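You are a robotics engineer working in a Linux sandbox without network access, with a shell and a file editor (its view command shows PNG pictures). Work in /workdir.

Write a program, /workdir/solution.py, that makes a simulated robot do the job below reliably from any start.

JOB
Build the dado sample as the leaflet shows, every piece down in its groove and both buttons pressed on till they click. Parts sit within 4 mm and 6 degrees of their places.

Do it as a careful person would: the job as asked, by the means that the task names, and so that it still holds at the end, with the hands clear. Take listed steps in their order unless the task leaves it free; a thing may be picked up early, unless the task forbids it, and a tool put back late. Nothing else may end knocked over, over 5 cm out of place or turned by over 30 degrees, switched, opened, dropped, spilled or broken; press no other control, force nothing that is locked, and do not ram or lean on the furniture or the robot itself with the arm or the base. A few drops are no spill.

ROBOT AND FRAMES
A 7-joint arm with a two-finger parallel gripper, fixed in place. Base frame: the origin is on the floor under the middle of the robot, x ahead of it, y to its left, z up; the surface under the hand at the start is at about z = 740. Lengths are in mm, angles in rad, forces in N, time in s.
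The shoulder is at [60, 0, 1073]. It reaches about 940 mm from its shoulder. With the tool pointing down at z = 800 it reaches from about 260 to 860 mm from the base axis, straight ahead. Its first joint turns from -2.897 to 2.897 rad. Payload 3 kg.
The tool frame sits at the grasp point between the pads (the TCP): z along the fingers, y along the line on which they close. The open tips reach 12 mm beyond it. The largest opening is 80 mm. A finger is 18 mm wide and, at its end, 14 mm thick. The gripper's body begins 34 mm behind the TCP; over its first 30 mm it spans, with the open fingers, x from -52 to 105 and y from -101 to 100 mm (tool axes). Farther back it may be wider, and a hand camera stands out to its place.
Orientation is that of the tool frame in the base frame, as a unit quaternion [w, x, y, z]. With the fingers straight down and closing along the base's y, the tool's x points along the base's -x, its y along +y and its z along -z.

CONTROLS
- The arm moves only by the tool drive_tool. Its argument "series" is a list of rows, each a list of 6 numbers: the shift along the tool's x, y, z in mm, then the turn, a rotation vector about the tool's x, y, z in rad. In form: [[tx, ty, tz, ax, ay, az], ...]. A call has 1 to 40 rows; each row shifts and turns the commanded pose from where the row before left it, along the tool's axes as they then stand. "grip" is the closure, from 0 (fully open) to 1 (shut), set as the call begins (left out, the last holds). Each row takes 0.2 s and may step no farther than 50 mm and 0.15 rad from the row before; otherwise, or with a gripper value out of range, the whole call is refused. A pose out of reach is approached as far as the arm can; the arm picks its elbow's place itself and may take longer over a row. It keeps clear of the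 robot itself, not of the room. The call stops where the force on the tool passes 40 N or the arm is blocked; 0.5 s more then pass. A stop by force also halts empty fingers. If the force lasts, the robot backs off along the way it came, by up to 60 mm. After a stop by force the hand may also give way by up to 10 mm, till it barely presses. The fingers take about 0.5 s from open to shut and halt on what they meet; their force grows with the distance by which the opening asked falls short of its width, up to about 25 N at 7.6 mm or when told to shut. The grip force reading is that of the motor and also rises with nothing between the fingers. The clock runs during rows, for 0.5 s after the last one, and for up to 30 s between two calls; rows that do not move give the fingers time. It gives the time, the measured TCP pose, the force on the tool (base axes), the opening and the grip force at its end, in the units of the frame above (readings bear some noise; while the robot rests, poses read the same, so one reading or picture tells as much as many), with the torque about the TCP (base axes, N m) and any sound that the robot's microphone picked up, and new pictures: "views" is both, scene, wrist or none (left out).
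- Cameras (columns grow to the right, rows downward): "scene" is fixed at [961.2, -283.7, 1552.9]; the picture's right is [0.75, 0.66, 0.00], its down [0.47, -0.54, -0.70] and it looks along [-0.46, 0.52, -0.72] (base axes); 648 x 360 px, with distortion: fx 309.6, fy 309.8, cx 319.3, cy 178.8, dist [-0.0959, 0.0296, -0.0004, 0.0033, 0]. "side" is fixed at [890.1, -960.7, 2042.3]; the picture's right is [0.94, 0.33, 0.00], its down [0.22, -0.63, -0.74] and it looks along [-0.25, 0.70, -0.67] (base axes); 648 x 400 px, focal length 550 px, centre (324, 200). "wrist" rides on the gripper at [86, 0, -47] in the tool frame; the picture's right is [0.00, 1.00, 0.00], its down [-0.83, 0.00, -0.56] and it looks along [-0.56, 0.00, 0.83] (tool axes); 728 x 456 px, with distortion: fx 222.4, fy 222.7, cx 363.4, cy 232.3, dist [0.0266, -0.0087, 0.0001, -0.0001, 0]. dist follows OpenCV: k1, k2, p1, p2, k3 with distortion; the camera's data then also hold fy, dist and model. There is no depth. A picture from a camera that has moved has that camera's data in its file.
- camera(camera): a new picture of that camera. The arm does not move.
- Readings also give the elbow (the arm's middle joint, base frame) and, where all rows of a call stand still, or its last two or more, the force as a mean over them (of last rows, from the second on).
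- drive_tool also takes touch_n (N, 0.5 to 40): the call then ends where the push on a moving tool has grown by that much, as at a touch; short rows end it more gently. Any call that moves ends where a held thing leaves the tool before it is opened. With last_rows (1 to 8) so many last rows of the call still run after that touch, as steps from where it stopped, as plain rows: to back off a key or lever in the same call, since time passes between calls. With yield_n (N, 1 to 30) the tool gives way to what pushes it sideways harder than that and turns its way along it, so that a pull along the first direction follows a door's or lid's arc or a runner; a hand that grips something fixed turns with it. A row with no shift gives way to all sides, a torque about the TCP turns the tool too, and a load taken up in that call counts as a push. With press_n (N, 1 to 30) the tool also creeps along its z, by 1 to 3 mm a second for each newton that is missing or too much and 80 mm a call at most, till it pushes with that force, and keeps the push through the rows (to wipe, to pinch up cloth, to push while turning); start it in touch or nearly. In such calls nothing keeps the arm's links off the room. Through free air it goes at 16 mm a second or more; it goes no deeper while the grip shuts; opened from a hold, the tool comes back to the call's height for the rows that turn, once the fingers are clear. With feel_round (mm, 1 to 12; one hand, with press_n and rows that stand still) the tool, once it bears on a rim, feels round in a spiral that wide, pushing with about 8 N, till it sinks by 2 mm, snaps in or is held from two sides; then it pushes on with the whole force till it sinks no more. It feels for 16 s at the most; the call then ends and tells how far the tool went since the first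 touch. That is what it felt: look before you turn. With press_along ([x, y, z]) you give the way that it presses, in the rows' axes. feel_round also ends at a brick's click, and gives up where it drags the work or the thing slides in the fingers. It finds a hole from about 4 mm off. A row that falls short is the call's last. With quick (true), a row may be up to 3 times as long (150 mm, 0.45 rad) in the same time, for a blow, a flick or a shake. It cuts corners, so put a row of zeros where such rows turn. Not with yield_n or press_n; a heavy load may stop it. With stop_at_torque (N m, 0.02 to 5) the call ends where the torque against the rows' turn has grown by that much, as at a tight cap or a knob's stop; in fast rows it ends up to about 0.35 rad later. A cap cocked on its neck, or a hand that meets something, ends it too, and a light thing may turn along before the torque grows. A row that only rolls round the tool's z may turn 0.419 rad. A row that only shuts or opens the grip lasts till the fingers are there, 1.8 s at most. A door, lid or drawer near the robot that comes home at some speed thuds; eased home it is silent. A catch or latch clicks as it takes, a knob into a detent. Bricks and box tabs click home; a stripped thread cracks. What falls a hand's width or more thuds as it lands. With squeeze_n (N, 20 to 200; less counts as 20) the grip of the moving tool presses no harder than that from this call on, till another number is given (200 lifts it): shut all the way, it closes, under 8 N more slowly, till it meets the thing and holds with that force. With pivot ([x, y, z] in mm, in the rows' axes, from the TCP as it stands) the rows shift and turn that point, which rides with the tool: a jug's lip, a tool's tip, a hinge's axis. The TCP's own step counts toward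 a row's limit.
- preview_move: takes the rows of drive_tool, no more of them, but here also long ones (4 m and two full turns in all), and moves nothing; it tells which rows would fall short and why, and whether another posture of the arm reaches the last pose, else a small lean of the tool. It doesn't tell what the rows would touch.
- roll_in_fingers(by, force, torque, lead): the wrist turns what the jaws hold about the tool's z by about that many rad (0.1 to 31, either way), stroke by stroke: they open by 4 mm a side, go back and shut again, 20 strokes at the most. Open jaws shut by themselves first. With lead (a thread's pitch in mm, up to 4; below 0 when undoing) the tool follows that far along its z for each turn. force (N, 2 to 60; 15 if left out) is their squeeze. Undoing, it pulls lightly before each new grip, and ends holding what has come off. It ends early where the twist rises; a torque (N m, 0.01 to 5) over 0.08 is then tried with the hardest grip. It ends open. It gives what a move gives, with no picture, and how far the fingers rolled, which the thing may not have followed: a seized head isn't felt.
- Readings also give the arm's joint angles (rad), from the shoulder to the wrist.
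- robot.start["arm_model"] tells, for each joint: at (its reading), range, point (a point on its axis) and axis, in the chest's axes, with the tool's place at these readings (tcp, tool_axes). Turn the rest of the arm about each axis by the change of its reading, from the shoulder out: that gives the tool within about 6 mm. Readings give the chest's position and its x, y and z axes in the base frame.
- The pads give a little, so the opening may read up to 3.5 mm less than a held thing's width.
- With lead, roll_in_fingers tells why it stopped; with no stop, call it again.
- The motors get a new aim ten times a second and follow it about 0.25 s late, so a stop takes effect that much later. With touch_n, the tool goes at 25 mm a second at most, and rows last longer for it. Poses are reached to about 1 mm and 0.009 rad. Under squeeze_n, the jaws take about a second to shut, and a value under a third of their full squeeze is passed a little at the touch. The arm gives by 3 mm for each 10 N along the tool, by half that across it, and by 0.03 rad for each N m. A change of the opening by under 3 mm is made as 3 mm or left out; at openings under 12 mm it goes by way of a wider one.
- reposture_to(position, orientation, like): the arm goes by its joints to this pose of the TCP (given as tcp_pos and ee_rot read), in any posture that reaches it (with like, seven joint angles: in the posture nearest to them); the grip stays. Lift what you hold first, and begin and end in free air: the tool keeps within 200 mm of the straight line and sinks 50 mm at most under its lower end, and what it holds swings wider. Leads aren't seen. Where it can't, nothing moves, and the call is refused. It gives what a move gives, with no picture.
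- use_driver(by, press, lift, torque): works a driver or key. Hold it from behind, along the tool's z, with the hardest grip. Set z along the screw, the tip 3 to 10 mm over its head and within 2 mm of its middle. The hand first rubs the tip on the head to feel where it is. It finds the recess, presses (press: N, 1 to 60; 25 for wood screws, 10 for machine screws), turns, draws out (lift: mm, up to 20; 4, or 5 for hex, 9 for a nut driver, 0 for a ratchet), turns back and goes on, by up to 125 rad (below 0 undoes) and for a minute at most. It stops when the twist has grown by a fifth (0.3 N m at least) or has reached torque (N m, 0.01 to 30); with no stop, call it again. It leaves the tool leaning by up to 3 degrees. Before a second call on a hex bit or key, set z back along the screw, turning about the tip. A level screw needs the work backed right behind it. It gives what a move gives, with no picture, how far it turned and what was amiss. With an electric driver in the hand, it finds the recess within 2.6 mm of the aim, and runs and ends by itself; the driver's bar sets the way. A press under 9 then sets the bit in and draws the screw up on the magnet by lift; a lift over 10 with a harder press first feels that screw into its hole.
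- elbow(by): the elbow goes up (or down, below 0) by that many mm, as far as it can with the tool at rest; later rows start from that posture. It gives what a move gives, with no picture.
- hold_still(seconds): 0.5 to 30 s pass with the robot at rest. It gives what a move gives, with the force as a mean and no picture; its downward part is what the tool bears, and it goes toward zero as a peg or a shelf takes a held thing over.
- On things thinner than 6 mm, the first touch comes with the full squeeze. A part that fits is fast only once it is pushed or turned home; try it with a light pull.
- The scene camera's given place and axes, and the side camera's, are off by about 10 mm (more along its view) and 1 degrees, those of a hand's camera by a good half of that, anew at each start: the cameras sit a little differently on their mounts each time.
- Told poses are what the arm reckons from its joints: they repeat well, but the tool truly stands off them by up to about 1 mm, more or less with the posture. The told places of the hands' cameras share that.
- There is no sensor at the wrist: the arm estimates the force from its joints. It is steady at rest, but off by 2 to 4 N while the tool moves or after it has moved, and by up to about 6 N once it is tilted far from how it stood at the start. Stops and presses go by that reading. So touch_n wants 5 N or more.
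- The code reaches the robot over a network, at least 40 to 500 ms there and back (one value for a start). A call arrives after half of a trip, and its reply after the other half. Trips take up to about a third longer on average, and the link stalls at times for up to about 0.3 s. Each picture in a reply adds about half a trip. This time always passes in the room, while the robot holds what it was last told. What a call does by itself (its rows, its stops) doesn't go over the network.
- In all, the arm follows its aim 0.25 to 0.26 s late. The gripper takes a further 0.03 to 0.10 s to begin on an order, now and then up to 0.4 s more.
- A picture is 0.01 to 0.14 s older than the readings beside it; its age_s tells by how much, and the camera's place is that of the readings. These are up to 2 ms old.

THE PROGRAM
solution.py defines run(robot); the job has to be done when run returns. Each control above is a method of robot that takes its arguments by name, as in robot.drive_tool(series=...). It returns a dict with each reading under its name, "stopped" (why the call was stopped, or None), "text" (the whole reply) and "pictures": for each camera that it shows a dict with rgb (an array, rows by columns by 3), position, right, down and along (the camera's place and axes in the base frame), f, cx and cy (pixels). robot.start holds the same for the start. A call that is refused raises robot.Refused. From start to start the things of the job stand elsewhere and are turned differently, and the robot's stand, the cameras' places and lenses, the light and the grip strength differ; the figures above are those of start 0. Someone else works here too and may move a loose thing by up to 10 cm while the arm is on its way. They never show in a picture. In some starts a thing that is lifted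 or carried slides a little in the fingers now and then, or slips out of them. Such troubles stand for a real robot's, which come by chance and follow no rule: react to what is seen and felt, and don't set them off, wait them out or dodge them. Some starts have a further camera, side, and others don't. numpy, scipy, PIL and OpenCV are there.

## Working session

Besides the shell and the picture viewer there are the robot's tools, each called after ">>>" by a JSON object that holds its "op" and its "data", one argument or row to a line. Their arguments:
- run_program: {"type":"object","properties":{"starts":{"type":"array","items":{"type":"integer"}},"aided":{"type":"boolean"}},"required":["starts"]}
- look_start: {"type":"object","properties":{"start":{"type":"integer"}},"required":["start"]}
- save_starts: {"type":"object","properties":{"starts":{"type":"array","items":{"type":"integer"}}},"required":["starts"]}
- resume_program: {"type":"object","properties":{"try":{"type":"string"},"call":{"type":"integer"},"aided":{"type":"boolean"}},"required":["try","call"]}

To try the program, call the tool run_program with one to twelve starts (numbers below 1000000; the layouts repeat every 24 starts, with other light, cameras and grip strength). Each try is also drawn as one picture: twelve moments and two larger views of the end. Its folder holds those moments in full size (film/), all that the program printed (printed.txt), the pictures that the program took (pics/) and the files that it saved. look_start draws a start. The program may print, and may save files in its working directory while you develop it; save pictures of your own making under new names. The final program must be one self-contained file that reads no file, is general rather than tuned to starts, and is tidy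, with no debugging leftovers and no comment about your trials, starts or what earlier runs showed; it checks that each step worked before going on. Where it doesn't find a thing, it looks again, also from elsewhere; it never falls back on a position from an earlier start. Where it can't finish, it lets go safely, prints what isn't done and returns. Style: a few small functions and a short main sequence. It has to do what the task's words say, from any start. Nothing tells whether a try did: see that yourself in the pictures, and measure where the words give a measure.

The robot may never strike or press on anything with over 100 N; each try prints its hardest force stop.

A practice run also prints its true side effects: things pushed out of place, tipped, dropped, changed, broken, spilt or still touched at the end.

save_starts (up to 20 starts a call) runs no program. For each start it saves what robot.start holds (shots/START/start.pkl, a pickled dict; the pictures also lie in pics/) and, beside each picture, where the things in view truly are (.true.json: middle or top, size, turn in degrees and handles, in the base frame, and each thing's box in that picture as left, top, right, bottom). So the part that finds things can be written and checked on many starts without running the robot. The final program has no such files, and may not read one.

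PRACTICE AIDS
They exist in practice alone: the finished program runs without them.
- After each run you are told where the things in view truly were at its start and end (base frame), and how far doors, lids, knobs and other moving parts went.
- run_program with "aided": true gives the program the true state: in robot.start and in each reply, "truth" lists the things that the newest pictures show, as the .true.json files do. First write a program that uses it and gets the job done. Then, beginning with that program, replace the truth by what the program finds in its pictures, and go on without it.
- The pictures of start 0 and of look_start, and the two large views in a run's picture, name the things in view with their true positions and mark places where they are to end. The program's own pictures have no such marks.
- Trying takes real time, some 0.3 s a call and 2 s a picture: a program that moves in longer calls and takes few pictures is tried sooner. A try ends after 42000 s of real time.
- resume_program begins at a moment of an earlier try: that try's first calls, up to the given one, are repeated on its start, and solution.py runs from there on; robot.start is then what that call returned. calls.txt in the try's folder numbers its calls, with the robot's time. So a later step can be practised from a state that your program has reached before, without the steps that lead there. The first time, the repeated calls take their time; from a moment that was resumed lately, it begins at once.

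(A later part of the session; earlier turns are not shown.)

```bash
cd /workdir && cat src/a_geom.py src/b_shapes.py src/b2_kit.py
```

```text
import itertools

import cv2
import numpy as np
from scipy import ndimage
from scipy.spatial import ConvexHull
from scipy.spatial.transform import Rotation

X, Y, Z = np.eye(3)


# ---------------------------------------------------------------- geometry

def unit(v):
    return v / np.linalg.norm(v, axis=-1, keepdims=True)


def frame(pos=(0, 0, 0), rot=None):
    """A 4x4 pose from a position and a rotation (matrix or rotation vector)."""
    T = np.eye(4)
    T[:3, 3] = pos
    if rot is not None:
        rot = np.asarray(rot, float)
        T[:3, :3] = rot if rot.ndim == 2 else cv2.Rodrigues(rot)[0]
    return T


def turned(axis, degrees):
    return frame(rot=np.radians(degrees) * np.asarray(axis, float))


def shifted(T, by):
    return frame(by) @ T


def inv(T):
    return frame(-T[:3, :3].T @ T[:3, 3], T[:3, :3].T)


def apply(T, points):
    return np.asarray(points, float) @ T[:3, :3].T + T[:3, 3]


def rotvec(R):
    return Rotation.from_matrix(R[:3, :3]).as_rotvec()


def apart(A, B):
    """Distance (mm) and angle (degrees) between two poses."""
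    return np.linalg.norm(A[:3, 3] - B[:3, 3]), np.degrees(np.linalg.norm(rotvec(inv(A) @ B)))


def between(A, B, mm=8.0, degrees=4.0):
    """Poses along the straight way from A (left out) to B."""
    dist, angle = apart(A, B)
    n = int(max(1, np.ceil(dist / mm), np.ceil(angle / degrees)))
    turn = rotvec(inv(A) @ B)
    return [frame(A[:3, 3] + (B[:3, 3] - A[:3, 3]) * k, (A @ frame(rot=turn * k))[:3, :3])
            for k in np.arange(1, n + 1) / n]


class Boxes:
    """A set of oriented boxes: middles c, axes R and half sizes h."""

    def __init__(self, c, R, h):
        self.c, self.R, self.h = c, R, h

    @staticmethod
    def of(spans):
        """From rows of (x0, x1, y0, y1, z0, z1)."""
        s = np.array(spans, float).reshape(-1, 3, 2)
        return Boxes(s.mean(2), np.tile(np.eye(3), (len(s), 1, 1)), np.ptp(s, axis=2) / 2)

    @staticmethod
    def join(sets):
        sets = [Boxes.of([])] + list(sets)
        return Boxes(*(np.concatenate([getattr(s, k) for s in sets]) for k in "cRh"))

    def at(self, T):
        return Boxes(apply(T, self.c), T[:3, :3] @ self.R, self.h)

    def take(self, which):
        return Boxes(self.c[which], self.R[which], self.h[which])

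    def corners(self):
        signs = np.array(list(itertools.product((-1, 1), repeat=3)))
        return (self.c[:, None] + np.einsum("bij,bkj->bki", self.R, signs * self.h[:, None])).reshape(-1, 3)

    def local(self, points):
        return np.einsum("bji,nbj->nbi", self.R, points[:, None] - self.c)

    def depth(self, points):
        """How far each point lies outside the boxes (below 0: inside)."""
        return (np.abs(self.local(points)) - self.h).max(2).min(1, initial=1e3)

    def hides(self, eye, points, slack=1.0):
        """Which points have a box between them and the eye."""
        start = self.local(eye[None])[0]
        way = self.local(points) - start
        way[np.abs(way) < 1e-9] = 1e-9
        a, b = (-self.h - start) / way, (self.h - start) / way
        enter, leave = np.minimum(a, b).max(2), np.maximum(a, b).min(2)
        reach = np.linalg.norm(points - eye, axis=1)[:, None]
        return ((np.minimum(leave, 1) - np.maximum(enter, 0)) * reach > slack).any(1)

    def gap(self, other, far=30.0):
        """The least distance to other boxes by separating axes (below 0: overlap), far at most."""
        spread = [np.einsum("bij,bj->bi", np.abs(s.R), s.h) for s in (self, other)]
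        i, j = np.nonzero((np.abs(self.c[:, None] - other.c) - spread[0][:, None] - spread[1] < far).all(2))
        if not len(i):
            return far
        A, B = self.R[i].transpose(0, 2, 1), other.R[j].transpose(0, 2, 1)
        axes = np.concatenate([A, B, np.cross(A[:, :, None], B[:, None]).reshape(-1, 9, 3)], 1)
        size = np.linalg.norm(axes, axis=2)
        span = np.abs(axes @ (self.c[i] - other.c[j])[:, :, None])
        span -= np.abs(axes @ self.R[i]) @ self.h[i][:, :, None] + np.abs(axes @ other.R[j]) @ other.h[j][:, :, None]
        return min(far, np.where(size > 1e-3, span[:, :, 0] / np.maximum(size, 1e-3), -1e9).max(1).min())


# ---------------------------------------------------------------- shapes

def carve(spans, cuts):
    """Boxes that are left of the spans when the cuts are taken out."""
    spans = [np.array(s, float).reshape(3, 2) for s in spans]
    for cut in np.array(cuts, float).reshape(-1, 3, 2):
        left = []
        for s in spans:
            if (np.minimum(s[:, 1], cut[:, 1]) <= np.maximum(s[:, 0], cut[:, 0])).any():
                left.append(s)
                continue
            for axis, end in itertools.product((2, 1, 0), (0, 1)):
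                if s[axis, 0] < cut[axis, end] < s[axis, 1]:
                    left.append(s.copy())
                    left[-1][axis, 1 - end] = s[axis, end] = cut[axis, end]
        spans = left
    return spans


def along_edge(a, b, pitch):
    n = int(np.clip(np.linalg.norm(b - a) / pitch, 1, 36))
    return a + (b - a) * ((np.arange(n) + 0.5) / n)[:, None]


def prism(profile, half):
    """Corners of a (y, z) profile drawn out along x."""
    return [(x, y, z) for x in (-half, half) for y, z in profile]


def lathe(profile, sides=20):
    """Corners of a (radius, z) profile turned about z."""
    return [(r * np.cos(a), r * np.sin(a), z) for r, z in profile for a in np.arange(sides) * 2 * np.pi / sides]


class Shape:
    """A thing made of boxes less cuts, of convex hulls, and of round holes (x, y, z, radius, facing) drawn on it.

    It keeps points on its edges, each with the edge's way and the normals of the two faces that meet there.
    """

    def __init__(self, spans=(), cuts=(), hulls=(), holes=(), pitch=3.0):
        self.solid = Boxes.of(carve(spans, cuts))
        self.bulk = Boxes.join([self.solid, Boxes.of([np.c_[np.min(h, 0), np.max(h, 0)] for h in hulls])])
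        rows = [*self._box_edges([*spans, *cuts], pitch), *self._hull_edges(hulls, pitch), *self._rims(holes)]
        self.points, self.ways, self.face_a, self.face_b = np.array(rows).transpose(1, 0, 2)
        self.crease = (self.face_a * self.face_b).sum(1) < 0.77
        self.corners = np.concatenate([self.solid.corners(), *hulls])
        self.corners = self.corners[ConvexHull(self.corners).vertices]
        self.low, self.high = self.corners.min(0), self.corners.max(0)
        self.middle = (self.low + self.high) / 2
        self.outline = Boxes.of([np.c_[self.low, self.high]])

    def _box_edges(self, spans, pitch):
        quarters = np.array([(1, 1), (1, -1), (-1, -1), (-1, 1)])
        for s, k in itertools.product(np.array(spans, float).reshape(-1, 3, 2), range(3)):
            i, j = (k + 1) % 3, (k + 2) % 3
            across = np.eye(3)[[i, j]]
            for corner in itertools.product(s[i], s[j]):
                ends = np.array(corner) @ across + np.outer(s[k], np.eye(3)[k])
                for p in along_edge(*ends, pitch):
                    filled = self.solid.depth(p + 0.2 * quarters @ across) < 1e-6
                    if filled.sum() % 2:
                        out = -quarters[filled].sum(0)
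                        yield p, np.eye(3)[k], out[0] * across[0], out[1] * across[1]

    def _hull_edges(self, hulls, pitch):
        for corners in hulls:
            hull = ConvexHull(corners)
            for f, k in itertools.product(range(len(hull.simplices)), range(3)):
                g = hull.neighbors[f, k]
                normals = hull.equations[[f, g], :3]
                if f < g and normals[0] @ normals[1] < 0.9999:
                    a, b = hull.points[np.delete(hull.simplices[f], k)]
                    points = along_edge(a, b, pitch)
                    yield from ((p, unit(b - a), *normals) for p in points[self.solid.depth(points) > 0.1])

    @staticmethod
    def _rims(holes):
        for (x, y, z, r, facing), a in itertools.product(holes, np.arange(16) * np.pi / 8):
            out = np.array([np.cos(a), np.sin(a), 0])
            yield (x, y, z) + r * out, np.cross(Z, out), facing * Z, np.zeros(3)

    def edges_seen(self, eye):
        """Indices of the edge points that face an eye given in the shape's frame."""
        to_eye = unit(eye - self.points)
        a, b = (to_eye * self.face_a).sum(1), (to_eye * self.face_b).sum(1)
        index = np.flatnonzero(np.where(self.crease, np.maximum(a, b) > 0.05, a * b < 0))
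        return index[~self.solid.hides(eye, self.points[index], 0.3)]


# ---------------------------------------------------------------- the kit (mm; x along the base, y to its back, z up from the board)

def both_ends(span):
    return [span, (-span[1], -span[0], *span[2:])]


TABLE_Z, BOARD_THICK, BASE_TOP = 740.0, 12.0, 30.0
RACK_X, RACK_YS = 265.0, (-200, -140, -80, -20)
BOARD_SPAN = (-430, 430, -262, 66, -BOARD_THICK, 0)
KIT = Shape(
    [BOARD_SPAN, (-186, 186, -55, 45, 0, BASE_TOP), *both_ends((235, 295, -225, 25, 0, 20)),
     *both_ends((334, 386, -98, -62, 0, 14)), *both_ends((334, 386, -16, 36, 0, 26)),
     *both_ends((100, 120, -85, -77, 0, 16)), *both_ends((100, 120, -107, -99, 0, 16))],
    [(-146.5, 146.5, -6.6, 6.6, 20, BASE_TOP), (-136.8, 136.8, -23, -9.8, 20, BASE_TOP),
     (-133.8, 133.8, -41, -25.8, 25, BASE_TOP), *both_ends((146.5, 165.5, -12.5, 12.5, 10, BASE_TOP)),
     *both_ends((139.9, 172.1, -35.6, -18.4, 18, BASE_TOP)),
     *[s for y in RACK_YS for s in both_ends((244, 286, y - 6.6, y + 6.6, 0, 20))],
     *both_ends((343.8, 376.2, -88.6, -71.4, 0, 14)), *both_ends((350.4, 369.6, -2.6, 22.6, 0, 26))], pitch=4)
```

```bash
cd /workdir && cat src/c_arm.py src/e_vision.py src/f_find.py src/d_tmp.py tmain.py
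```

```text
# ---------------------------------------------------------------- the arm

PALM = Boxes.of([(-21, 21, -102, 102, -46, -34), (-26, 26, -104, 104, -62, -46), (-32, 32, -104, 104, -105, -62),
                 (-52, -30, -18, 18, -84, -41), (70, 108, -18, 18, -80, -38), (20, 90, -8, 8, -108, -58),
                 (-45, 45, -45, 45, -165, -100), (-33, 33, -100, 0, -145, -100)])


def finger_boxes(opening):
    rows = []
    for side in (-1, 1):
        for half, inner, outer, z0, z1 in ((9, 0, 14.5, -6, 12), (10, 1, 21, -16, -6), (10.5, 3, 27, -36, -16)):
            rows.append((-half, half, side * (opening / 2 + inner), side * (opening / 2 + outer), z0, z1))
    return Boxes.of(rows)


def hand_boxes(opening):
    return Boxes.join([PALM, finger_boxes(opening)])


class Kinematics:
    """The arm's joints, from the model that the robot tells."""

    def __init__(self, start):
        model = start["arm_model"]
        chest = frame(start["chest position"], np.array(start["chest axes"]).T)
        self.at = np.array(model["at"])
        self.low, self.high = np.array(model["range"]).T
        self.points = apply(chest, model["point"])
        self.axes = unit(np.array(model["axis"]) @ chest[:3, :3].T)
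        self.tool = chest @ frame(model["tcp"], Rotation.from_matrix(np.array(model["tool_axes"]).T).as_matrix())

    def chain(self, q):
        """The tool's pose and each joint's point and axis."""
        T, points, axes = np.eye(4), [], []
        for p, a, angle in zip(self.points, self.axes, q - self.at):
            points.append(T[:3, :3] @ p + T[:3, 3])
            axes.append(T[:3, :3] @ a)
            step = frame(rot=a * angle)
            step[:3, 3] = p - step[:3, :3] @ p
            T = T @ step
        return T @ self.tool, np.array(points), np.array(axes)

    def margin(self, q):
        return min((q - self.low).min(), (self.high - q).min())

    def solve(self, goal, q, rounds=40):
        """Joint angles near q that reach the goal, drawn off their limits; None if there are none."""
        q = np.array(q, float)
        for k in range(rounds):
            T, points, axes = self.chain(q)
            miss = np.r_[(goal[:3, 3] - T[:3, 3]) / 300, cv2.Rodrigues(goal[:3, :3] @ T[:3, :3].T)[0][:, 0]]
            if np.abs(miss).max() < 2e-3 and k >= rounds // 4:
                return q
            J = np.r_[np.cross(axes, T[:3, 3] - points).T / 300, axes.T]
            back = J.T @ np.linalg.inv(J @ J.T + 1e-3 * np.eye(6))
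            ease = np.maximum(self.low + 0.4 - q, 0) - np.maximum(q - self.high + 0.4, 0)
            ease[2] -= 0.2 * q[2]
            step = back @ miss + (ease - back @ J @ ease) * (k < rounds // 2)
            q = np.clip(q + step / max(1, np.abs(step).max() / 0.5), self.low, self.high)
        return None

    def posture(self, goal):
        """The elbow-up joint angles for a tool pose, or None."""
        wrist = apply(goal, (0, 0, -200))
        q = np.array([np.arctan2(wrist[1], wrist[0] - self.points[0, 0]), 0.3, 0, 1.9, 0, 0.95, 0])
        twist = (inv(self.chain(q)[0]) @ goal)[:3, :3]
        roll = np.arctan2(twist[1, 0] - twist[0, 1], twist[0, 0] + twist[1, 1])
        middle = (self.low[6] + self.high[6]) / 2
        q[6] = np.clip((roll - middle + np.pi) % (2 * np.pi) - np.pi + middle, self.low[6], self.high[6])
        return self.solve(goal, q)

    def links(self, q):
        """Boxes round the wrist and the forearm."""
        T, points, axes = self.chain(q)
        head, forearm = apply(T, (0, 0, -207)), unit(np.cross(axes[5], axes[4]))
        wrist_axes = np.c_[np.cross(axes[5], axes[6]), axes[5], axes[6]]
        return Boxes(np.array([head, points[5], points[5] - 130 * axes[4]]),
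                     np.array([wrist_axes, wrist_axes, np.c_[forearm, axes[4], axes[5]]]),
                     np.array([(48, 65, 58), (52, 95, 55), (58, 170, 105)], float))


# ---------------------------------------------------------------- seeing

class Picture:
    """A picture with its camera. The camera's true pose is the told one times the correction of its mount."""

    def __init__(self, data, mount, blockers=None):
        self.told = frame(data["position"], Rotation.from_matrix(
            np.array([data["right"], data["down"], data["along"]]).T).as_matrix())
        self.mount = mount
        self.blockers = blockers or Boxes.of([])
        self.focal = np.array([data["f"], data.get("fy", data["f"])])
        self.centre = np.array([data["cx"], data["cy"]], float)
        self.dist = np.array(data.get("dist", np.zeros(5)), float)
        self.rgb = np.ascontiguousarray(data["rgb"])
        self.size = np.array(self.rgb.shape[1::-1])
        self.smooth = cv2.GaussianBlur(self.rgb.astype(np.float32), (0, 0), 0.6)

    @property
    def pose(self):
        return self.told @ self.mount.correction

    def pixels(self, local):
        """Pixels of points in the camera's frame."""
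        xy = local[..., :2] / np.maximum(local[..., 2:], 1.0)
        x, y = xy[..., 0], xy[..., 1]
        r2 = np.minimum(x * x + y * y, 4.0)
        k1, k2, p1, p2, k3 = self.dist
        skew = np.stack([2 * p1 * x * y + p2 * (r2 + 2 * x * x), p1 * (r2 + 2 * y * y) + 2 * p2 * x * y], -1)
        return (xy * (1 + r2 * (k1 + r2 * (k2 + r2 * k3)))[..., None] + skew) * self.focal + self.centre

    def project(self, points, border=4):
        """Pixels of points in the base frame, and which of them lie in the picture."""
        local = apply(inv(self.pose), points)
        px = self.pixels(local)
        near_axis = np.linalg.norm(local[..., :2], axis=-1) < 1.65 * local[..., 2]
        return px, near_axis & (px > border).all(-1) & (px < self.size - 1 - border).all(-1)

    def edge_near(self, px, normal, reach):
        """The distance along the normal to the likeliest edge, and that edge's strength (0: none)."""
        steps = np.arange(-reach - 1, reach + 1.01, 0.5)
        side = normal[:, ::-1] * (1, -1)
        line = px[:, None] + steps[:, None] * normal[:, None]
        colour = sum(sample(self.smooth, line + k * side[:, None]) for k in (-1, 0, 1)) / 3
        slope = np.linalg.norm(colour[:, 2:] - colour[:, :-2], axis=2)
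        before, peak, after = slope[:, :-2], slope[:, 1:-1], slope[:, 2:]
        strength = peak / (0.05 * colour.mean((1, 2))[:, None] + 3) * ((peak >= before) & (peak > after))
        k = (np.minimum(strength, 3) ** 0.7 * np.exp(-(steps[2:-2] / reach) ** 2)).argmax(1)
        before, peak, after, strength = (a[np.arange(len(k)), k] for a in (before, peak, after, strength))
        shift = 0.25 * (after - before) / np.maximum(2 * peak - before - after, 1e-6)
        return steps[2:-2][k] + np.clip(shift, -0.25, 0.25), strength


def sample(image, px):
    """The image's values at these pixels."""
    flat = px.reshape(-1, 2).astype(np.float32)
    padded = np.resize(flat, (-(-len(flat) // 1024) * 1024, 2)).reshape(-1, 1024, 2)
    values = cv2.remap(image, padded, None, cv2.INTER_LINEAR, borderMode=cv2.BORDER_REPLICATE)
    return values.reshape(-1, *image.shape[2:])[:len(flat)].reshape(px.shape[:-1] + image.shape[2:])


class Mount:
    """What has been learnt of how a camera truly sits."""

    def __init__(self):
        self.correction = np.eye(4)


class Edges:
    """The edge points of a shape that a picture can show, and the picture's edges near them."""

    def __init__(self, picture, shape, pose, others):
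        self.picture = picture
        eye = picture.pose[:3, 3]
        index = shape.edges_seen(apply(inv(pose), eye))
        index = index[picture.project(apply(pose, shape.points[index]))[1]]
        index = index[~Boxes.join([others, picture.blockers]).hides(eye, apply(pose, shape.points[index]))]
        self.points, self.ways = shape.points[index], shape.ways[index]

    def measure(self, pose, reach):
        """Offsets (px) to the edges found, their weights, and how they change as the shape and the camera move."""
        to_camera = inv(self.picture.pose) @ pose
        local, R = apply(to_camera, self.points), to_camera[:3, :3]
        px = self.picture.pixels(local)
        slopes = np.stack([self.picture.pixels(local + 0.1 * e) - px for e in np.eye(3)], 2) / 0.1
        tangent = np.einsum("nij,nj->ni", slopes, self.ways @ R.T)
        normal = unit(tangent[:, ::-1] * (1, -1) + 1e-9)
        offset, strength = self.picture.edge_near(px, normal, reach)
        weight = np.clip(strength - 0.6, 0, 1.5) / 1.5
        push = np.einsum("ni,nij->nj", normal, slopes)
        by_shape = np.c_[push @ R, np.cross(self.points, push @ R)]
        return offset, weight, by_shape, -np.c_[push, np.cross(local, push)]


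def nudge(step):
    return frame(step[:3], step[3:])


def robust(offset, weight, reach):
    return weight / (1 + (offset / (0.3 * reach)) ** 2) ** 2


def spot_board(pictures):
    """The board's rough pose: a warm oblong with blue table all round it, its long side towards the robot."""
    cell = 10.0
    xs = np.arange(-1100, 1400, cell)
    ground = np.stack([*np.meshgrid(xs, xs), np.full((len(xs),) * 2, TABLE_Z + BOARD_THICK)], -1)
    warmth, count = 0.0, 0.5
    for picture in pictures:
        px, seen = picture.project(ground)
        rgb = sample(picture.smooth, px)
        warmth = warmth + seen * np.tanh(12 * (rgb[..., 0] - rgb[..., 2]) / (rgb.sum(-1) + 60))
        count = count + seen
    warmth = (warmth / count).astype(np.float32)
    board = Boxes.of([BOARD_SPAN])
    dx, dy = np.meshgrid(*[np.arange(-52, 53) * cell] * 2)
    best = (-np.inf, None)
    for yaw in np.radians(np.arange(0, 180, 1.5)):
        out = np.maximum(np.abs(dx * np.cos(yaw) + dy * np.sin(yaw)) - board.h[0, 0],
                         np.abs(dy * np.cos(yaw) - dx * np.sin(yaw)) - board.h[0, 1])
        inside, rim, ring = out < 0, (out < 0) & (out > -40), (out > 0) & (out < 40)
        pattern = 0.5 * inside / inside.sum() + 0.5 * rim / rim.sum() - ring / ring.sum()
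        score = cv2.filter2D(warmth, -1, pattern.astype(np.float32), borderType=cv2.BORDER_CONSTANT)
        if score.max() > best[0]:
            best = (score.max(), frame(ground.reshape(-1, 3)[score.argmax()], yaw * Z))
    score, middle = best
    if middle[:2, 1] @ middle[:2, 3] < 0:
        middle = middle @ turned(Z, 180)
    return middle @ frame((0, -board.c[0, 1], 0)), score
import pickle
class Arm:
    def __init__(s,robot):
        s.robot=robot; s.r=robot.start; s.log=[]; s.kin=Kinematics(robot.start)
        s.aim=s.pose(); w=s.r['pictures']['wrist']
        s.cam=inv(s.aim)@frame(w['position'],Rotation.from_matrix(np.array([w['right'],w['down'],w['along']]).T).as_matrix())
    def pose(s):
        q=s.r['ee_rot']; return frame(s.r['tcp_pos'],Rotation.from_quat([*q[1:],q[0]]).as_matrix())
    def follow(s,path,**kw):
        way=[];T=s.aim
        for P in path: way+=between(T,P,45,8); T=P
        way+=[T]*2
        while way:
            rows=[]
            for P in way[:40]:
                D=inv(s.aim)@P; rows.append([float(x) for x in (*D[:3,3],*rotvec(D))]); s.aim=P
            way=way[40:]
            s.r=s.robot.drive_tool(series=rows,**({} if way else kw))
            d,a=apart(s.pose(),s.aim)
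            if d>2 or a>1 or s.r['stopped']:
                print('miss',round(d,1),round(a,1),s.r['stopped'],[l for l in s.r['text'].split('\n') if 'reach' in l or 'joint an' in l]); s.aim=s.pose(); break
        if s.r.get('pictures'): s.log.append(dict(s.r))
    def go(s,T,z=1060,**kw):
        up=lambda P: shifted(P,[0,0,max(0,z-P[2,3])])
        q1=s.kin.posture(T)
        if q1 is None or s.kin.margin(q1)<.03: print('no ik',T[:3,3].round()); return
        q0=s.kin.solve(up(s.aim),s.r['joint angles']); q1=s.kin.solve(up(T),q1)
        if q0 is None or q1 is None: print('no ik up',T[:3,3].round()); return
        n=int(np.abs(q1-q0).max()/.1)+1
        s.follow([up(s.aim)]+[up(s.kin.chain(q0+(q1-q0)*k/n)[0]) for k in range(1,n)]+[up(T),T],**kw)
    def cam_pose(s,target,along,down,dist):
        a=unit(np.array(along,float));d=np.array(down,float);d=unit(d-a*(a@d))
        return frame(np.array(target)-a*dist,np.array([np.cross(d,a),d,a]).T)@inv(s.cam)
    def save(s,name='log.pkl'): pickle.dump(s.log,open(name,'wb'))
SURVEY=[((0,-130),(0,-90),Y),((-380,-220),(-360,-80),Y),((-380,20),(-330,-60),X),((-100,40),(-100,-80),-Y),((380,20),(330,-60),-X),((380,-220),(360,-80),Y),((130,-280),(130,-20),Y)]
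def run(robot):
    A=Arm(robot)
    B,sc=spot_board([Picture(p,Mount()) for p in robot.start['pictures'].values()])
    for eye,tgt,down in SURVEY:
        eye=apply(B,(*eye,420));tgt=apply(B,(*tgt,0));down=B[:3,:3]@down
        for pull,roll in sorted(itertools.product(range(0,400,40),(0,30,-30,60,-60,180)),key=lambda c:c[0]+abs(c[1])):
            e=eye-pull*unit(eye*(1,1,0))
            T=A.cam_pose(tgt,tgt-e,turned(Z,roll)[:3,:3]@down,np.linalg.norm(tgt-e))
            q=A.kin.posture(T)
            if q is not None and A.kin.margin(q)>.2: break
        A.go(T,views='wrist')
    A.log=[dict(robot.start)]+A.log
    A.save()
```

```bash
cd /workdir && cat dims.py d1.py d2.py d3.py t1.py mont.py tab.py; ls runs/004_start0 runs/004_start0/pics runs/005_start0/pics runs/008_start0 runs/008_start0/*/ ; cat shots/0/pics/*scene.true.json | head -c 2500
```

```text
import pickle,glob,sys,numpy as np,cv2
exec(''.join(open(f'src/{n}.py').read() for n in ['a_geom','b_shapes','c_arm','e_vision']))
from mont import mont
np.set_printoptions(suppress=True,precision=3,linewidth=200)
def load(run): return pickle.load(open(glob.glob(f'runs/{run}*/log.pkl')[0],'rb'))
def tcp(r):
    q=r['ee_rot']; return frame(r['tcp_pos'],Rotation.from_quat([*q[1:],q[0]]).as_matrix())
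def pics(run,mount):
    out=[]
    for r in load(run):
        if 'wrist' not in r['pictures']: continue
        f=finger_boxes(r['gripper_width']);f.h=f.h+3
        out.append(Picture(r['pictures']['wrist'],mount,Boxes.join([f,PALM.take([0])]).at(tcp(r))))
    return out
def overlay(p,things,box=None,s=2):
    x0,y0,x1,y1=box or (0,0,*p.size)
    im=cv2.resize(p.rgb[y0:y1,x0:x1,::-1],None,fx=s,fy=s,interpolation=cv2.INTER_CUBIC)
    for i,(sh,T) in enumerate(things):
        e=Edges(p,sh,T,Boxes.join([a.bulk.at(b) for j,(a,b) in enumerate(things) if j!=i]))
        for q in p.project(apply(T,e.points))[0]:
            cv2.circle(im,tuple((((q-(x0,y0)+.5)*s-.5)*16).astype(int)),12,(255,0,255),-1,cv2.LINE_AA,4)
    return im
def joint(sets,free_dims,reaches=(5,3,2,2,1.5,1.5),free_mount=True):
    """sets: list of (mount,pics,things[[shape,pose,dofmask]]); prints plane offsets of shapes in free_dims"""
    for it,reach in enumerate(reaches):
        cols={};rows=[]
        def col(k): return cols.setdefault(k,len(cols))
        for si,(m,P,things) in enumerate(sets):
            for pi,p in enumerate(P):
                for i,(sh,T,mask) in enumerate(things):
                    e=Edges(p,sh,T,Boxes.join([t[0].bulk.at(t[1]) for j,t in enumerate(things) if j!=i]))
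                    if len(e.points)<3: continue
                    o,w,js,jc=e.measure(T,reach)
                    dist=np.linalg.norm(apply(T,e.points)-p.pose[:3,3],axis=1)
                    w=robust(o,w,reach)*(dist<480)
                    ent=[(np.full(len(o),col(('m',si,k))),jc[:,k]) for k in range(6) if free_mount]+[(np.full(len(o),col(('p',si,pi,k))),jc[:,k]) for k in range(6)]+[(np.full(len(o),col(('t',si,i,k))),js[:,k]) for k in range(6) if mask[k]]
                    if it==len(reaches)-1 and sh in free_dims:
                        for k in range(3):
                            on=(np.abs(e.ways[:,k])<1e-6)&(np.abs(e.ways).max(1)>.999)
                            ent.append((np.array([col(('d',free_dims[sh],'xyz'[k],round(v,2))) if a else 0 for v,a in zip(e.points[:,k],on)]),js[:,k]*on))
                    rows.append((o,w,ent))
        H=np.zeros((len(cols),)*2);g=np.zeros(len(cols));ss=sw=0
        for o,w,ent in rows:
            J=np.zeros((len(o),len(cols)))
            for c,v in ent: np.add.at(J,(np.arange(len(o)),c),v)
            H+=J.T@(J*w[:,None])/.3**2/5;g+=J.T@(w*o)/.3**2/5;ss+=(w*o*o).sum();sw+=w.sum()
        for k,c in cols.items():
            H[c,c]+={'m':lambda:1/(10 if k[2]<3 else .03)**2,'p':lambda:1/(.4 if k[3]<3 else .001)**2,'t':lambda:1/(10 if k[3]<3 else .1)**2,'d':lambda:1/1.5**2}[k[0]]()
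        x=np.linalg.solve(H,g);get=lambda *k:x[cols[k]] if k in cols else 0
        for si,(m,P,things) in enumerate(sets):
            m.correction=m.correction@nudge(np.array([get('m',si,k) for k in range(6)]))
            for i,t in enumerate(things): t[1]=t[1]@nudge(np.array([get('t',si,i,k) for k in range(6)]))
            if it==len(reaches)-1: print('mount',m.correction[:3,3],rotvec(m.correction),'rms',(ss/sw)**.5,'perpic',np.std([[get('p',si,pi,k) for k in range(6)] for pi in range(len(P))],0))
    last=None
    for k in sorted(k for k in cols if k[0]=='d'):
        c=cols[k]
        if H[c,c]<4: continue
        if k[1:3]!=last: print('\n',k[1],k[2],end=': ');last=k[1:3]
        print(f'{k[3]:g}>{k[3]+x[c]:.1f}',end=' ')
    print()
from dims import *
def mirror(s): return [s,(-s[1],-s[0],*s[2:])]
RV=(-200,-140,-80,-20)
KIT=Shape([(-430,430,-262,66,-12,0),(-186,186,-55,45,0,30),*mirror((235,295,-225,25,0,20)),*mirror((334,386,-98,-62,0,14)),*mirror((334,386,-16,36,0,26)),
   *mirror((100,120,-85,-77,0,16)),*mirror((100,120,-107,-99,0,16))],
  [(-146.5,146.5,-6.6,6.6,20,30),(-136.6,136.6,-23,-9.8,20,30),(-133.6,133.6,-41,-25.8,25,30),*mirror((146.5,165.5,-12.5,12.5,10,30)),*mirror((139.9,172.1,-35.6,-18.4,18,30)),
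   *[s for v in RV for s in mirror((244,286,v-6.6,v+6.6,0,20))],*mirror((343.9,376.1,-88.6,-71.4,0,14)),*mirror((350.5,369.5,-2.5,22.5,0,26))])
BEAD=Shape([(-20.3,15.3,-6,6,0,122),(15.3,20.3,-1.9,1.9,0,122)],[(-20.3,-14.7,-2.6,2.6,0,122)])
SK=Shape([(-136,136,-6,6,0,48)]);SH=Shape([(-133,133,-7,7,0,19)]);TOP=Shape([(-137,137,-12,12,0,28),(-145,145,-5.5,5.5,10,28)]);CH=Shape([(-185,185,-24,18,0,18)])
m=Mount();m.correction=nudge(np.array([-5.6,3.1,7.6,.0025,-.0045,-.009]))
P=pics('005',m)[:15]
B=frame((514.8+64.3,302.6+64.3,752),(0,0,-np.pi/4))
PL=[1,1,0,0,0,1]
things=[[KIT,B,[1,1,1,0,0,1]]]+[[BEAD,B@frame((u,v,0)),PL] for u in(-265,265) for v in RV]+[[SK,B@frame((0,-91,0)),PL],[SH,B@frame((0,-136,0)),PL],[TOP,B@frame((0,-184,0)),PL],[CH,B@frame((0,-238,0)),PL]]
if __name__=='__main__':
    joint([(m,P,things)],{KIT:'kit',BEAD:'bead',TOP:'top',CH:'ch',SK:'sk',SH:'sh'})
    print(things[0][1][:3,3],np.degrees(rotvec(things[0][1])))
    for t in things[1:]: print((inv(things[0][1])@t[1])[:2,3],end='')
    0 and mont([overlay(P[i],[t[:2] for t in things],b,2) for i,b in ((0,(0,90,728,340)),(1,(0,0,728,340)))],cols=1)
from d1 import *
def rect(p,T,r1,r2,s,grid=10,gamma=1):
    a=np.arange(r1[0],r1[1],1/s);b=np.arange(r2[1],r2[0],-1/s)
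    A,B=np.meshgrid(a,b)
    uv=p.project(apply(T,np.stack([A,B,0*A],-1)))[0].astype(np.float32)
    im=cv2.remap(np.ascontiguousarray(p.rgb[:,:,::-1]),uv,None,cv2.INTER_CUBIC)
    im=np.clip(255*(im/255.)**gamma,0,255).astype(np.uint8)
    for x in np.arange(np.ceil(r1[0]/grid)*grid,r1[1],grid):
        cv2.putText(im,'%g'%x,(int((x-r1[0])*s)-10,12),0,.4,(255,0,255))
        for y in np.arange(np.ceil(r2[0]/grid)*grid,r2[1],grid):
            cv2.circle(im,(int(round((x-r1[0])*s)),int(round((r2[1]-y)*s))),1,(255,0,255),-1)
    for y in np.arange(np.ceil(r2[0]/grid)*grid,r2[1],grid): cv2.putText(im,'%g'%y,(0,int((r2[1]-y)*s)+4),0,.4,(255,0,255))
    return im
m7=Mount();m7.correction=nudge(np.array([0,0,-2,-.0047,-.0032,-.0019]))
P7=pics('007',m7)
B7=frame((550.1+65,267.3+65,752),(0,0,-np.pi/4))
th7=[[KIT,B7,[1,1,1,0,0,1]]]+[[BEAD,B7@frame((u,v,0)),PL] for u in(-265,265) for v in RV]
joint([(m7,P7,th7)],{},reaches=(8,5,3,2,1.5));B7=th7[0][1];print(B7[:3,3])
m.correction=nudge(np.array([-5.82,3.14,7.8,.002,-.004,-.009]));B=frame((579.45,366.73,752.05),(0,0,np.radians(-45.1)))
if __name__=='__main__':
    T=frame((103,581,776),(0,0,np.radians(-45+180-9.5)))
    mont([rect(P7[4],T,(-95,95),(-22,22),7.5),rect(P7[3],T,(-95,95),(-22,22),7.5),rect(P7[5],T@frame((0,0,-18)),(-95,95),(-22,22),7.5),rect(P7[3],T@frame((0,0,-18)),(-95,95),(-22,22),7.5)],cols=1)
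from d2 import *
POST=Shape([(-18,18,-15,15,20,154),(-9,9,-12,12,0,20)],mirror((10,18,-7,7,20,154)),hulls=[lathe([(5,154),(5,174),(3,178)])],pitch=2)
T=frame((103,581,758),(0,0,np.radians(135+9.7)))@turned(Y,90)@frame((0,0,-89))
th7.append([POST,T,[1]*6])
joint([(m7,P7,th7)],{POST:'post'},reaches=(8,5,5,3,3,2,1.5,1.5));T=th7[-1][1];B7=th7[0][1];print(B7[:3,3],apply(T,(0,0,89)),T[:3,:3])
ths=[t[:2] for t in th7]
mont([overlay(P7[3],ths,(100,170,420,310),2.3),overlay(P7[5],ths,(320,170,640,310),2.3),overlay(P7[7],ths,(260,170,580,310),2.3),overlay(P7[9],ths,(260,190,580,330),2.3),
 overlay(P7[5],[],(40,20,280,180),3),overlay(P7[6],ths,(250,200,490,360),3),overlay(P7[10],[],(240,150,480,310),3),overlay(P[7],[],(420,170,540,250),6)])
import pickle,glob,json,time
exec(''.join(open(f'src/{n}.py').read() for n in ['a_geom','b_shapes','b2_kit','c_arm','e_vision','f_find']))
def truth(s):
    th={}
    for f in glob.glob(f'shots/{s}/pics/*.true.json'):
        for t in json.load(open(f))['things']: th[(t['name'],tuple(t['centre']))]=t
    return list(th.values())
def truekit(s):
    t=[t for t in truth(s) if t['name']=='skirting board'][0]
    return frame((*t['centre'][:2],752),np.radians(t['yaw'])*Z)@frame((0,92,0))
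if __name__=='__main__':
  for s in list(range(26))+[28,48]:
    d=pickle.load(open(f'shots/{s}/start.pkl','rb'))
    out=[]
    for cams in (['scene'],['scene','wrist']):
        T,sc=spot_board([Picture(d['pictures'][c],Mount()) for c in cams])
        out+=[np.round(apart(T,truekit(s)),1),round(float(sc),2)]
    print(s,*out,end=' | ' if s%2==0 else '\n')
import cv2,glob,sys,numpy as np
def mont(files,out='v/z.png',cols=2,scale=1):
    im=[cv2.imread(x) if isinstance(x,str) else x for x in files]
    im=[cv2.resize(x,None,fx=scale,fy=scale,interpolation=cv2.INTER_CUBIC if scale>1 else cv2.INTER_AREA) for x in im]
    h=max(x.shape[0] for x in im);w=max(x.shape[1] for x in im)
    im=[cv2.copyMakeBorder(x,0,h-x.shape[0],0,w-x.shape[1],cv2.BORDER_CONSTANT) for x in im]
    while len(im)%cols: im.append(im[0]*0)
    cv2.imwrite(out,cv2.vconcat([cv2.hconcat(im[i:i+cols]) for i in range(0,len(im),cols)]))
if __name__=='__main__':
    f=sorted(glob.glob(f'runs/{sys.argv[1]}*/pics/*wrist.png'))
    mont([f[int(i)] for i in sys.argv[2].split(',')],cols=int(sys.argv[3]) if len(sys.argv)>3 else 2,scale=float(sys.argv[4]) if len(sys.argv)>4 else 1)
import json,glob,pickle,sys
for s in list(range(26))+[28,48]:
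    th={}
    for f in glob.glob(f'shots/{s}/pics/*.true.json'):
        for t in json.load(open(f))['things']:
            th[(t['name'],tuple(t['centre']))]=t
    d=pickle.load(open(f'shots/{s}/start.pkl','rb'))
    print('==',s,d['tcp_pos'],d['chest position'], 'nbead',sum(k[0]=='beadboard' for k in th))
    for k,t in sorted(th.items()):
        if t['name']=='beadboard' and t['tilt']==0: continue
        if t['name'] in('shoe moulding','grooved top rail') and t['tilt']==0: continue
        print('  ',t['name'][:7],[int(x) for x in t['centre']],[int(x) for x in t['size']],t['yaw'],t['tilt'],{a:b for a,b in t.items() if a not in('name','centre','size','yaw','tilt','box','foot_top_z')} or '')
runs/004_start0:
calls.txt
film
film.png
pics
printed.txt
solution.py

runs/004_start0/pics:
000_scene.json
000_scene.png
000_side.json
000_side.png
000_wrist.json
000_wrist.png
002_wrist.json
002_wrist.png
003_wrist.json
003_wrist.png
005_wrist.json
005_wrist.png
006_wrist.json
006_wrist.png
007_wrist.json
007_wrist.png
008_wrist.json
008_wrist.png
009_wrist.json
009_wrist.png

runs/005_start0/pics:
000_scene.json
000_scene.png
000_side.json
000_side.png
000_wrist.json
000_wrist.png
003_wrist.json
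003_wrist.png
007_wrist.json
007_wrist.png
011_wrist.json
011_wrist.png
015_wrist.json
015_wrist.png
019_wrist.json
019_wrist.png
023_wrist.json
023_wrist.png
027_wrist.json
027_wrist.png
031_wrist.json
031_wrist.png
035_wrist.json
035_wrist.png
039_wrist.json
039_wrist.png
044_wrist.json
044_wrist.png
048_wrist.json
048_wrist.png
052_wrist.json
052_wrist.png
056_wrist.json
056_wrist.png
060_wrist.json
060_wrist.png
063_wrist.json
063_wrist.png
067_wrist.json
067_wrist.png
070_wrist.json
070_wrist.png

runs/008_start0:
calls.txt
film
film.png
log.pkl
pics
printed.txt
solution.py

runs/008_start0/film/:
00_0s.png
01_0s.png
02_9s.png
03_9s.png
04_21s.png
05_21s.png
06_29s.png
07_29s.png
08_37s.png
09_37s.png
10_37s.png
11_37s.png

runs/008_start0/pics/:
000_scene.json
000_scene.png
000_side.json
000_side.png
000_wrist.json
000_wrist.png
001_wrist.json
001_wrist.png
002_wrist.json
002_wrist.png
004_wrist.json
004_wrist.png
007_wrist.json
007_wrist.png
008_wrist.json
008_wrist.png
010_wrist.json
010_wrist.png
011_wrist.json
011_wrist.png
{"time_s": 0.0, "things": [{"name": "beadboard", "centre": [251.0, 414.0, 813.0], "size": [41.0, 12.0, 122.0], "yaw": -45.0, "tilt": 0, "foot_top_z": [752.0, 874.0], "box": [300, 117, 304, 145]}, {"name": "beadboard", "centre": [294.0, 456.0, 813.0], "size": [41.0, 12.0, 122.0], "yaw": -45.0, "tilt": 0, "foot_top_z": [752.0, 874.0], "box": [316, 117, 319, 144]}, {"name": "beadboard", "centre": [336.0, 498.0, 813.0], "size": [41.0, 12.0, 122.0], "yaw": -45.0, "tilt": 0, "foot_top_z": [752.0, 874.0], "box": [330, 116, 334, 143]}, {"name": "beadboard", "centre": [378.0, 541.0, 813.0], "size": [41.0, 12.0, 122.0], "yaw": -45.0, "tilt": 0, "foot_top_z": [752.0, 874.0], "box": [345, 115, 350, 143]}, {"name": "fluted post", "centre": [381.0, 647.0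, 841.0], "size": [36.0, 30.0, 178.0], "yaw": 50.0, "tilt": 0, "foot_top_z": [752.0, 930.0], "box": [358, 94, 372, 134]}, {"name": "plinth block", "centre": [209.0, 475.0, 783.0], "size": [31.0, 16.0, 62.0], "yaw": 130.0, "tilt": 0, "foot_top_z": [752.0, 814.0], "box": [303, 120, 308, 136]}, {"name": "beadboard", "centre": [626.0, 39.0, 813.0], "size": [41.0, 12.0, 122.0], "yaw": -45.0, "tilt": 0, "foot_top_z": [752.0, 874.0], "box": [303, 230, 310, 263]}, {"name": "beadboard", "centre": [668.0, 81.0, 813.0], "size": [41.0, 12.0, 122.0], "yaw": -45.0, "tilt": 0, "foot_top_z": [752.0, 874.0], "box": [326, 228, 332, 263]}, {"name": "beadboard", "centre": [711.0, 124.0, 813.0], "size": [41.0, 12.0, 122.0], "yaw": -45.0, "tilt": 0, "foot_top_z": [752.0, 874.0], "box": [346, 227, 355, 261]}, {"name": "beadboard", "centre": [753.0, 166.0, 813.0], "size": [41.0, 12.0, 122.0], "yaw": -45.0, "tilt": 0, "foot_top_z": [752.0, 874.0], "box": [366, 227, 377, 260]}, {"name": "fluted post", "centre": [792.0, 270.0, 829.0], "size": [36.0, 30.0, 178.0], "yaw": 122.0, "tilt": 0, "foot_top_z": [740.0, 918.0], "box": [394, 205, 414, 246]}, {"name": "plinth block", "centre": [845.0, 173.0, 783.0], "size": [31.0, 16.0, 62.0], "yaw": 131.0, "tilt": 0, "foot_top_z": [752.0, 814.0], "box": [393, 258, 405, 279]}, {"name": "skirting board", "centre": [515.0, 303.0, 776.0], "size": [272.0, 12.0, 48.0], "yaw": -45.0, "tilt": 0, "foot_top_z": [752.0, 800.0], "box": [331, 156, 342, 222]}, {"name": "shoe moulding", "centre": [484.0, 271.0, 761.0], "size": [266.0, 14.0, 19.0], "yaw": -45.0, "tilt": 0, "foot_top_z": [752.0, 771.0], "box": [318, 163, 328, 222]}, {"name": "grooved top rail", "centre": [450.0, 237.0, 766.0], "size": [290.0, 24.0, 28.0], "ya
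```

View /workdir/start0/pics/000_side.png

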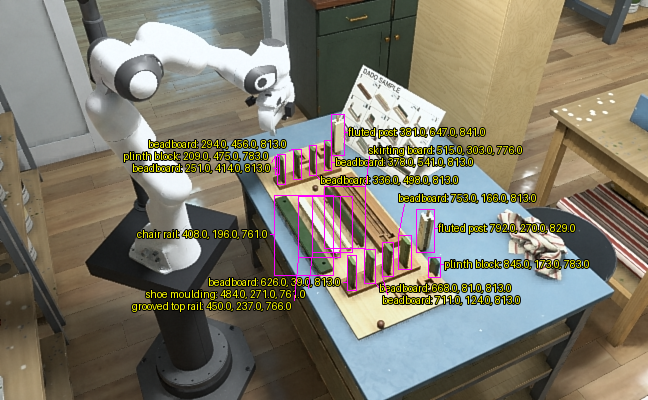

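```bash
cd /workdir && ls v; python mont.py 008_start0 1,2,3,4,5,6,7,0 2 1 && cp v/z.png v/a.png; python mont.py 004_start0 0,1,2,3,4,5,6,7 2 1
```

```text
m_scene0.png
m_scene1.png
m_scene2.png
m_scene3.png
m_side0.png
m_side1.png
m_wrist0.png
m_wrist1.png
z.png
z_scene.png
z_side.png
```

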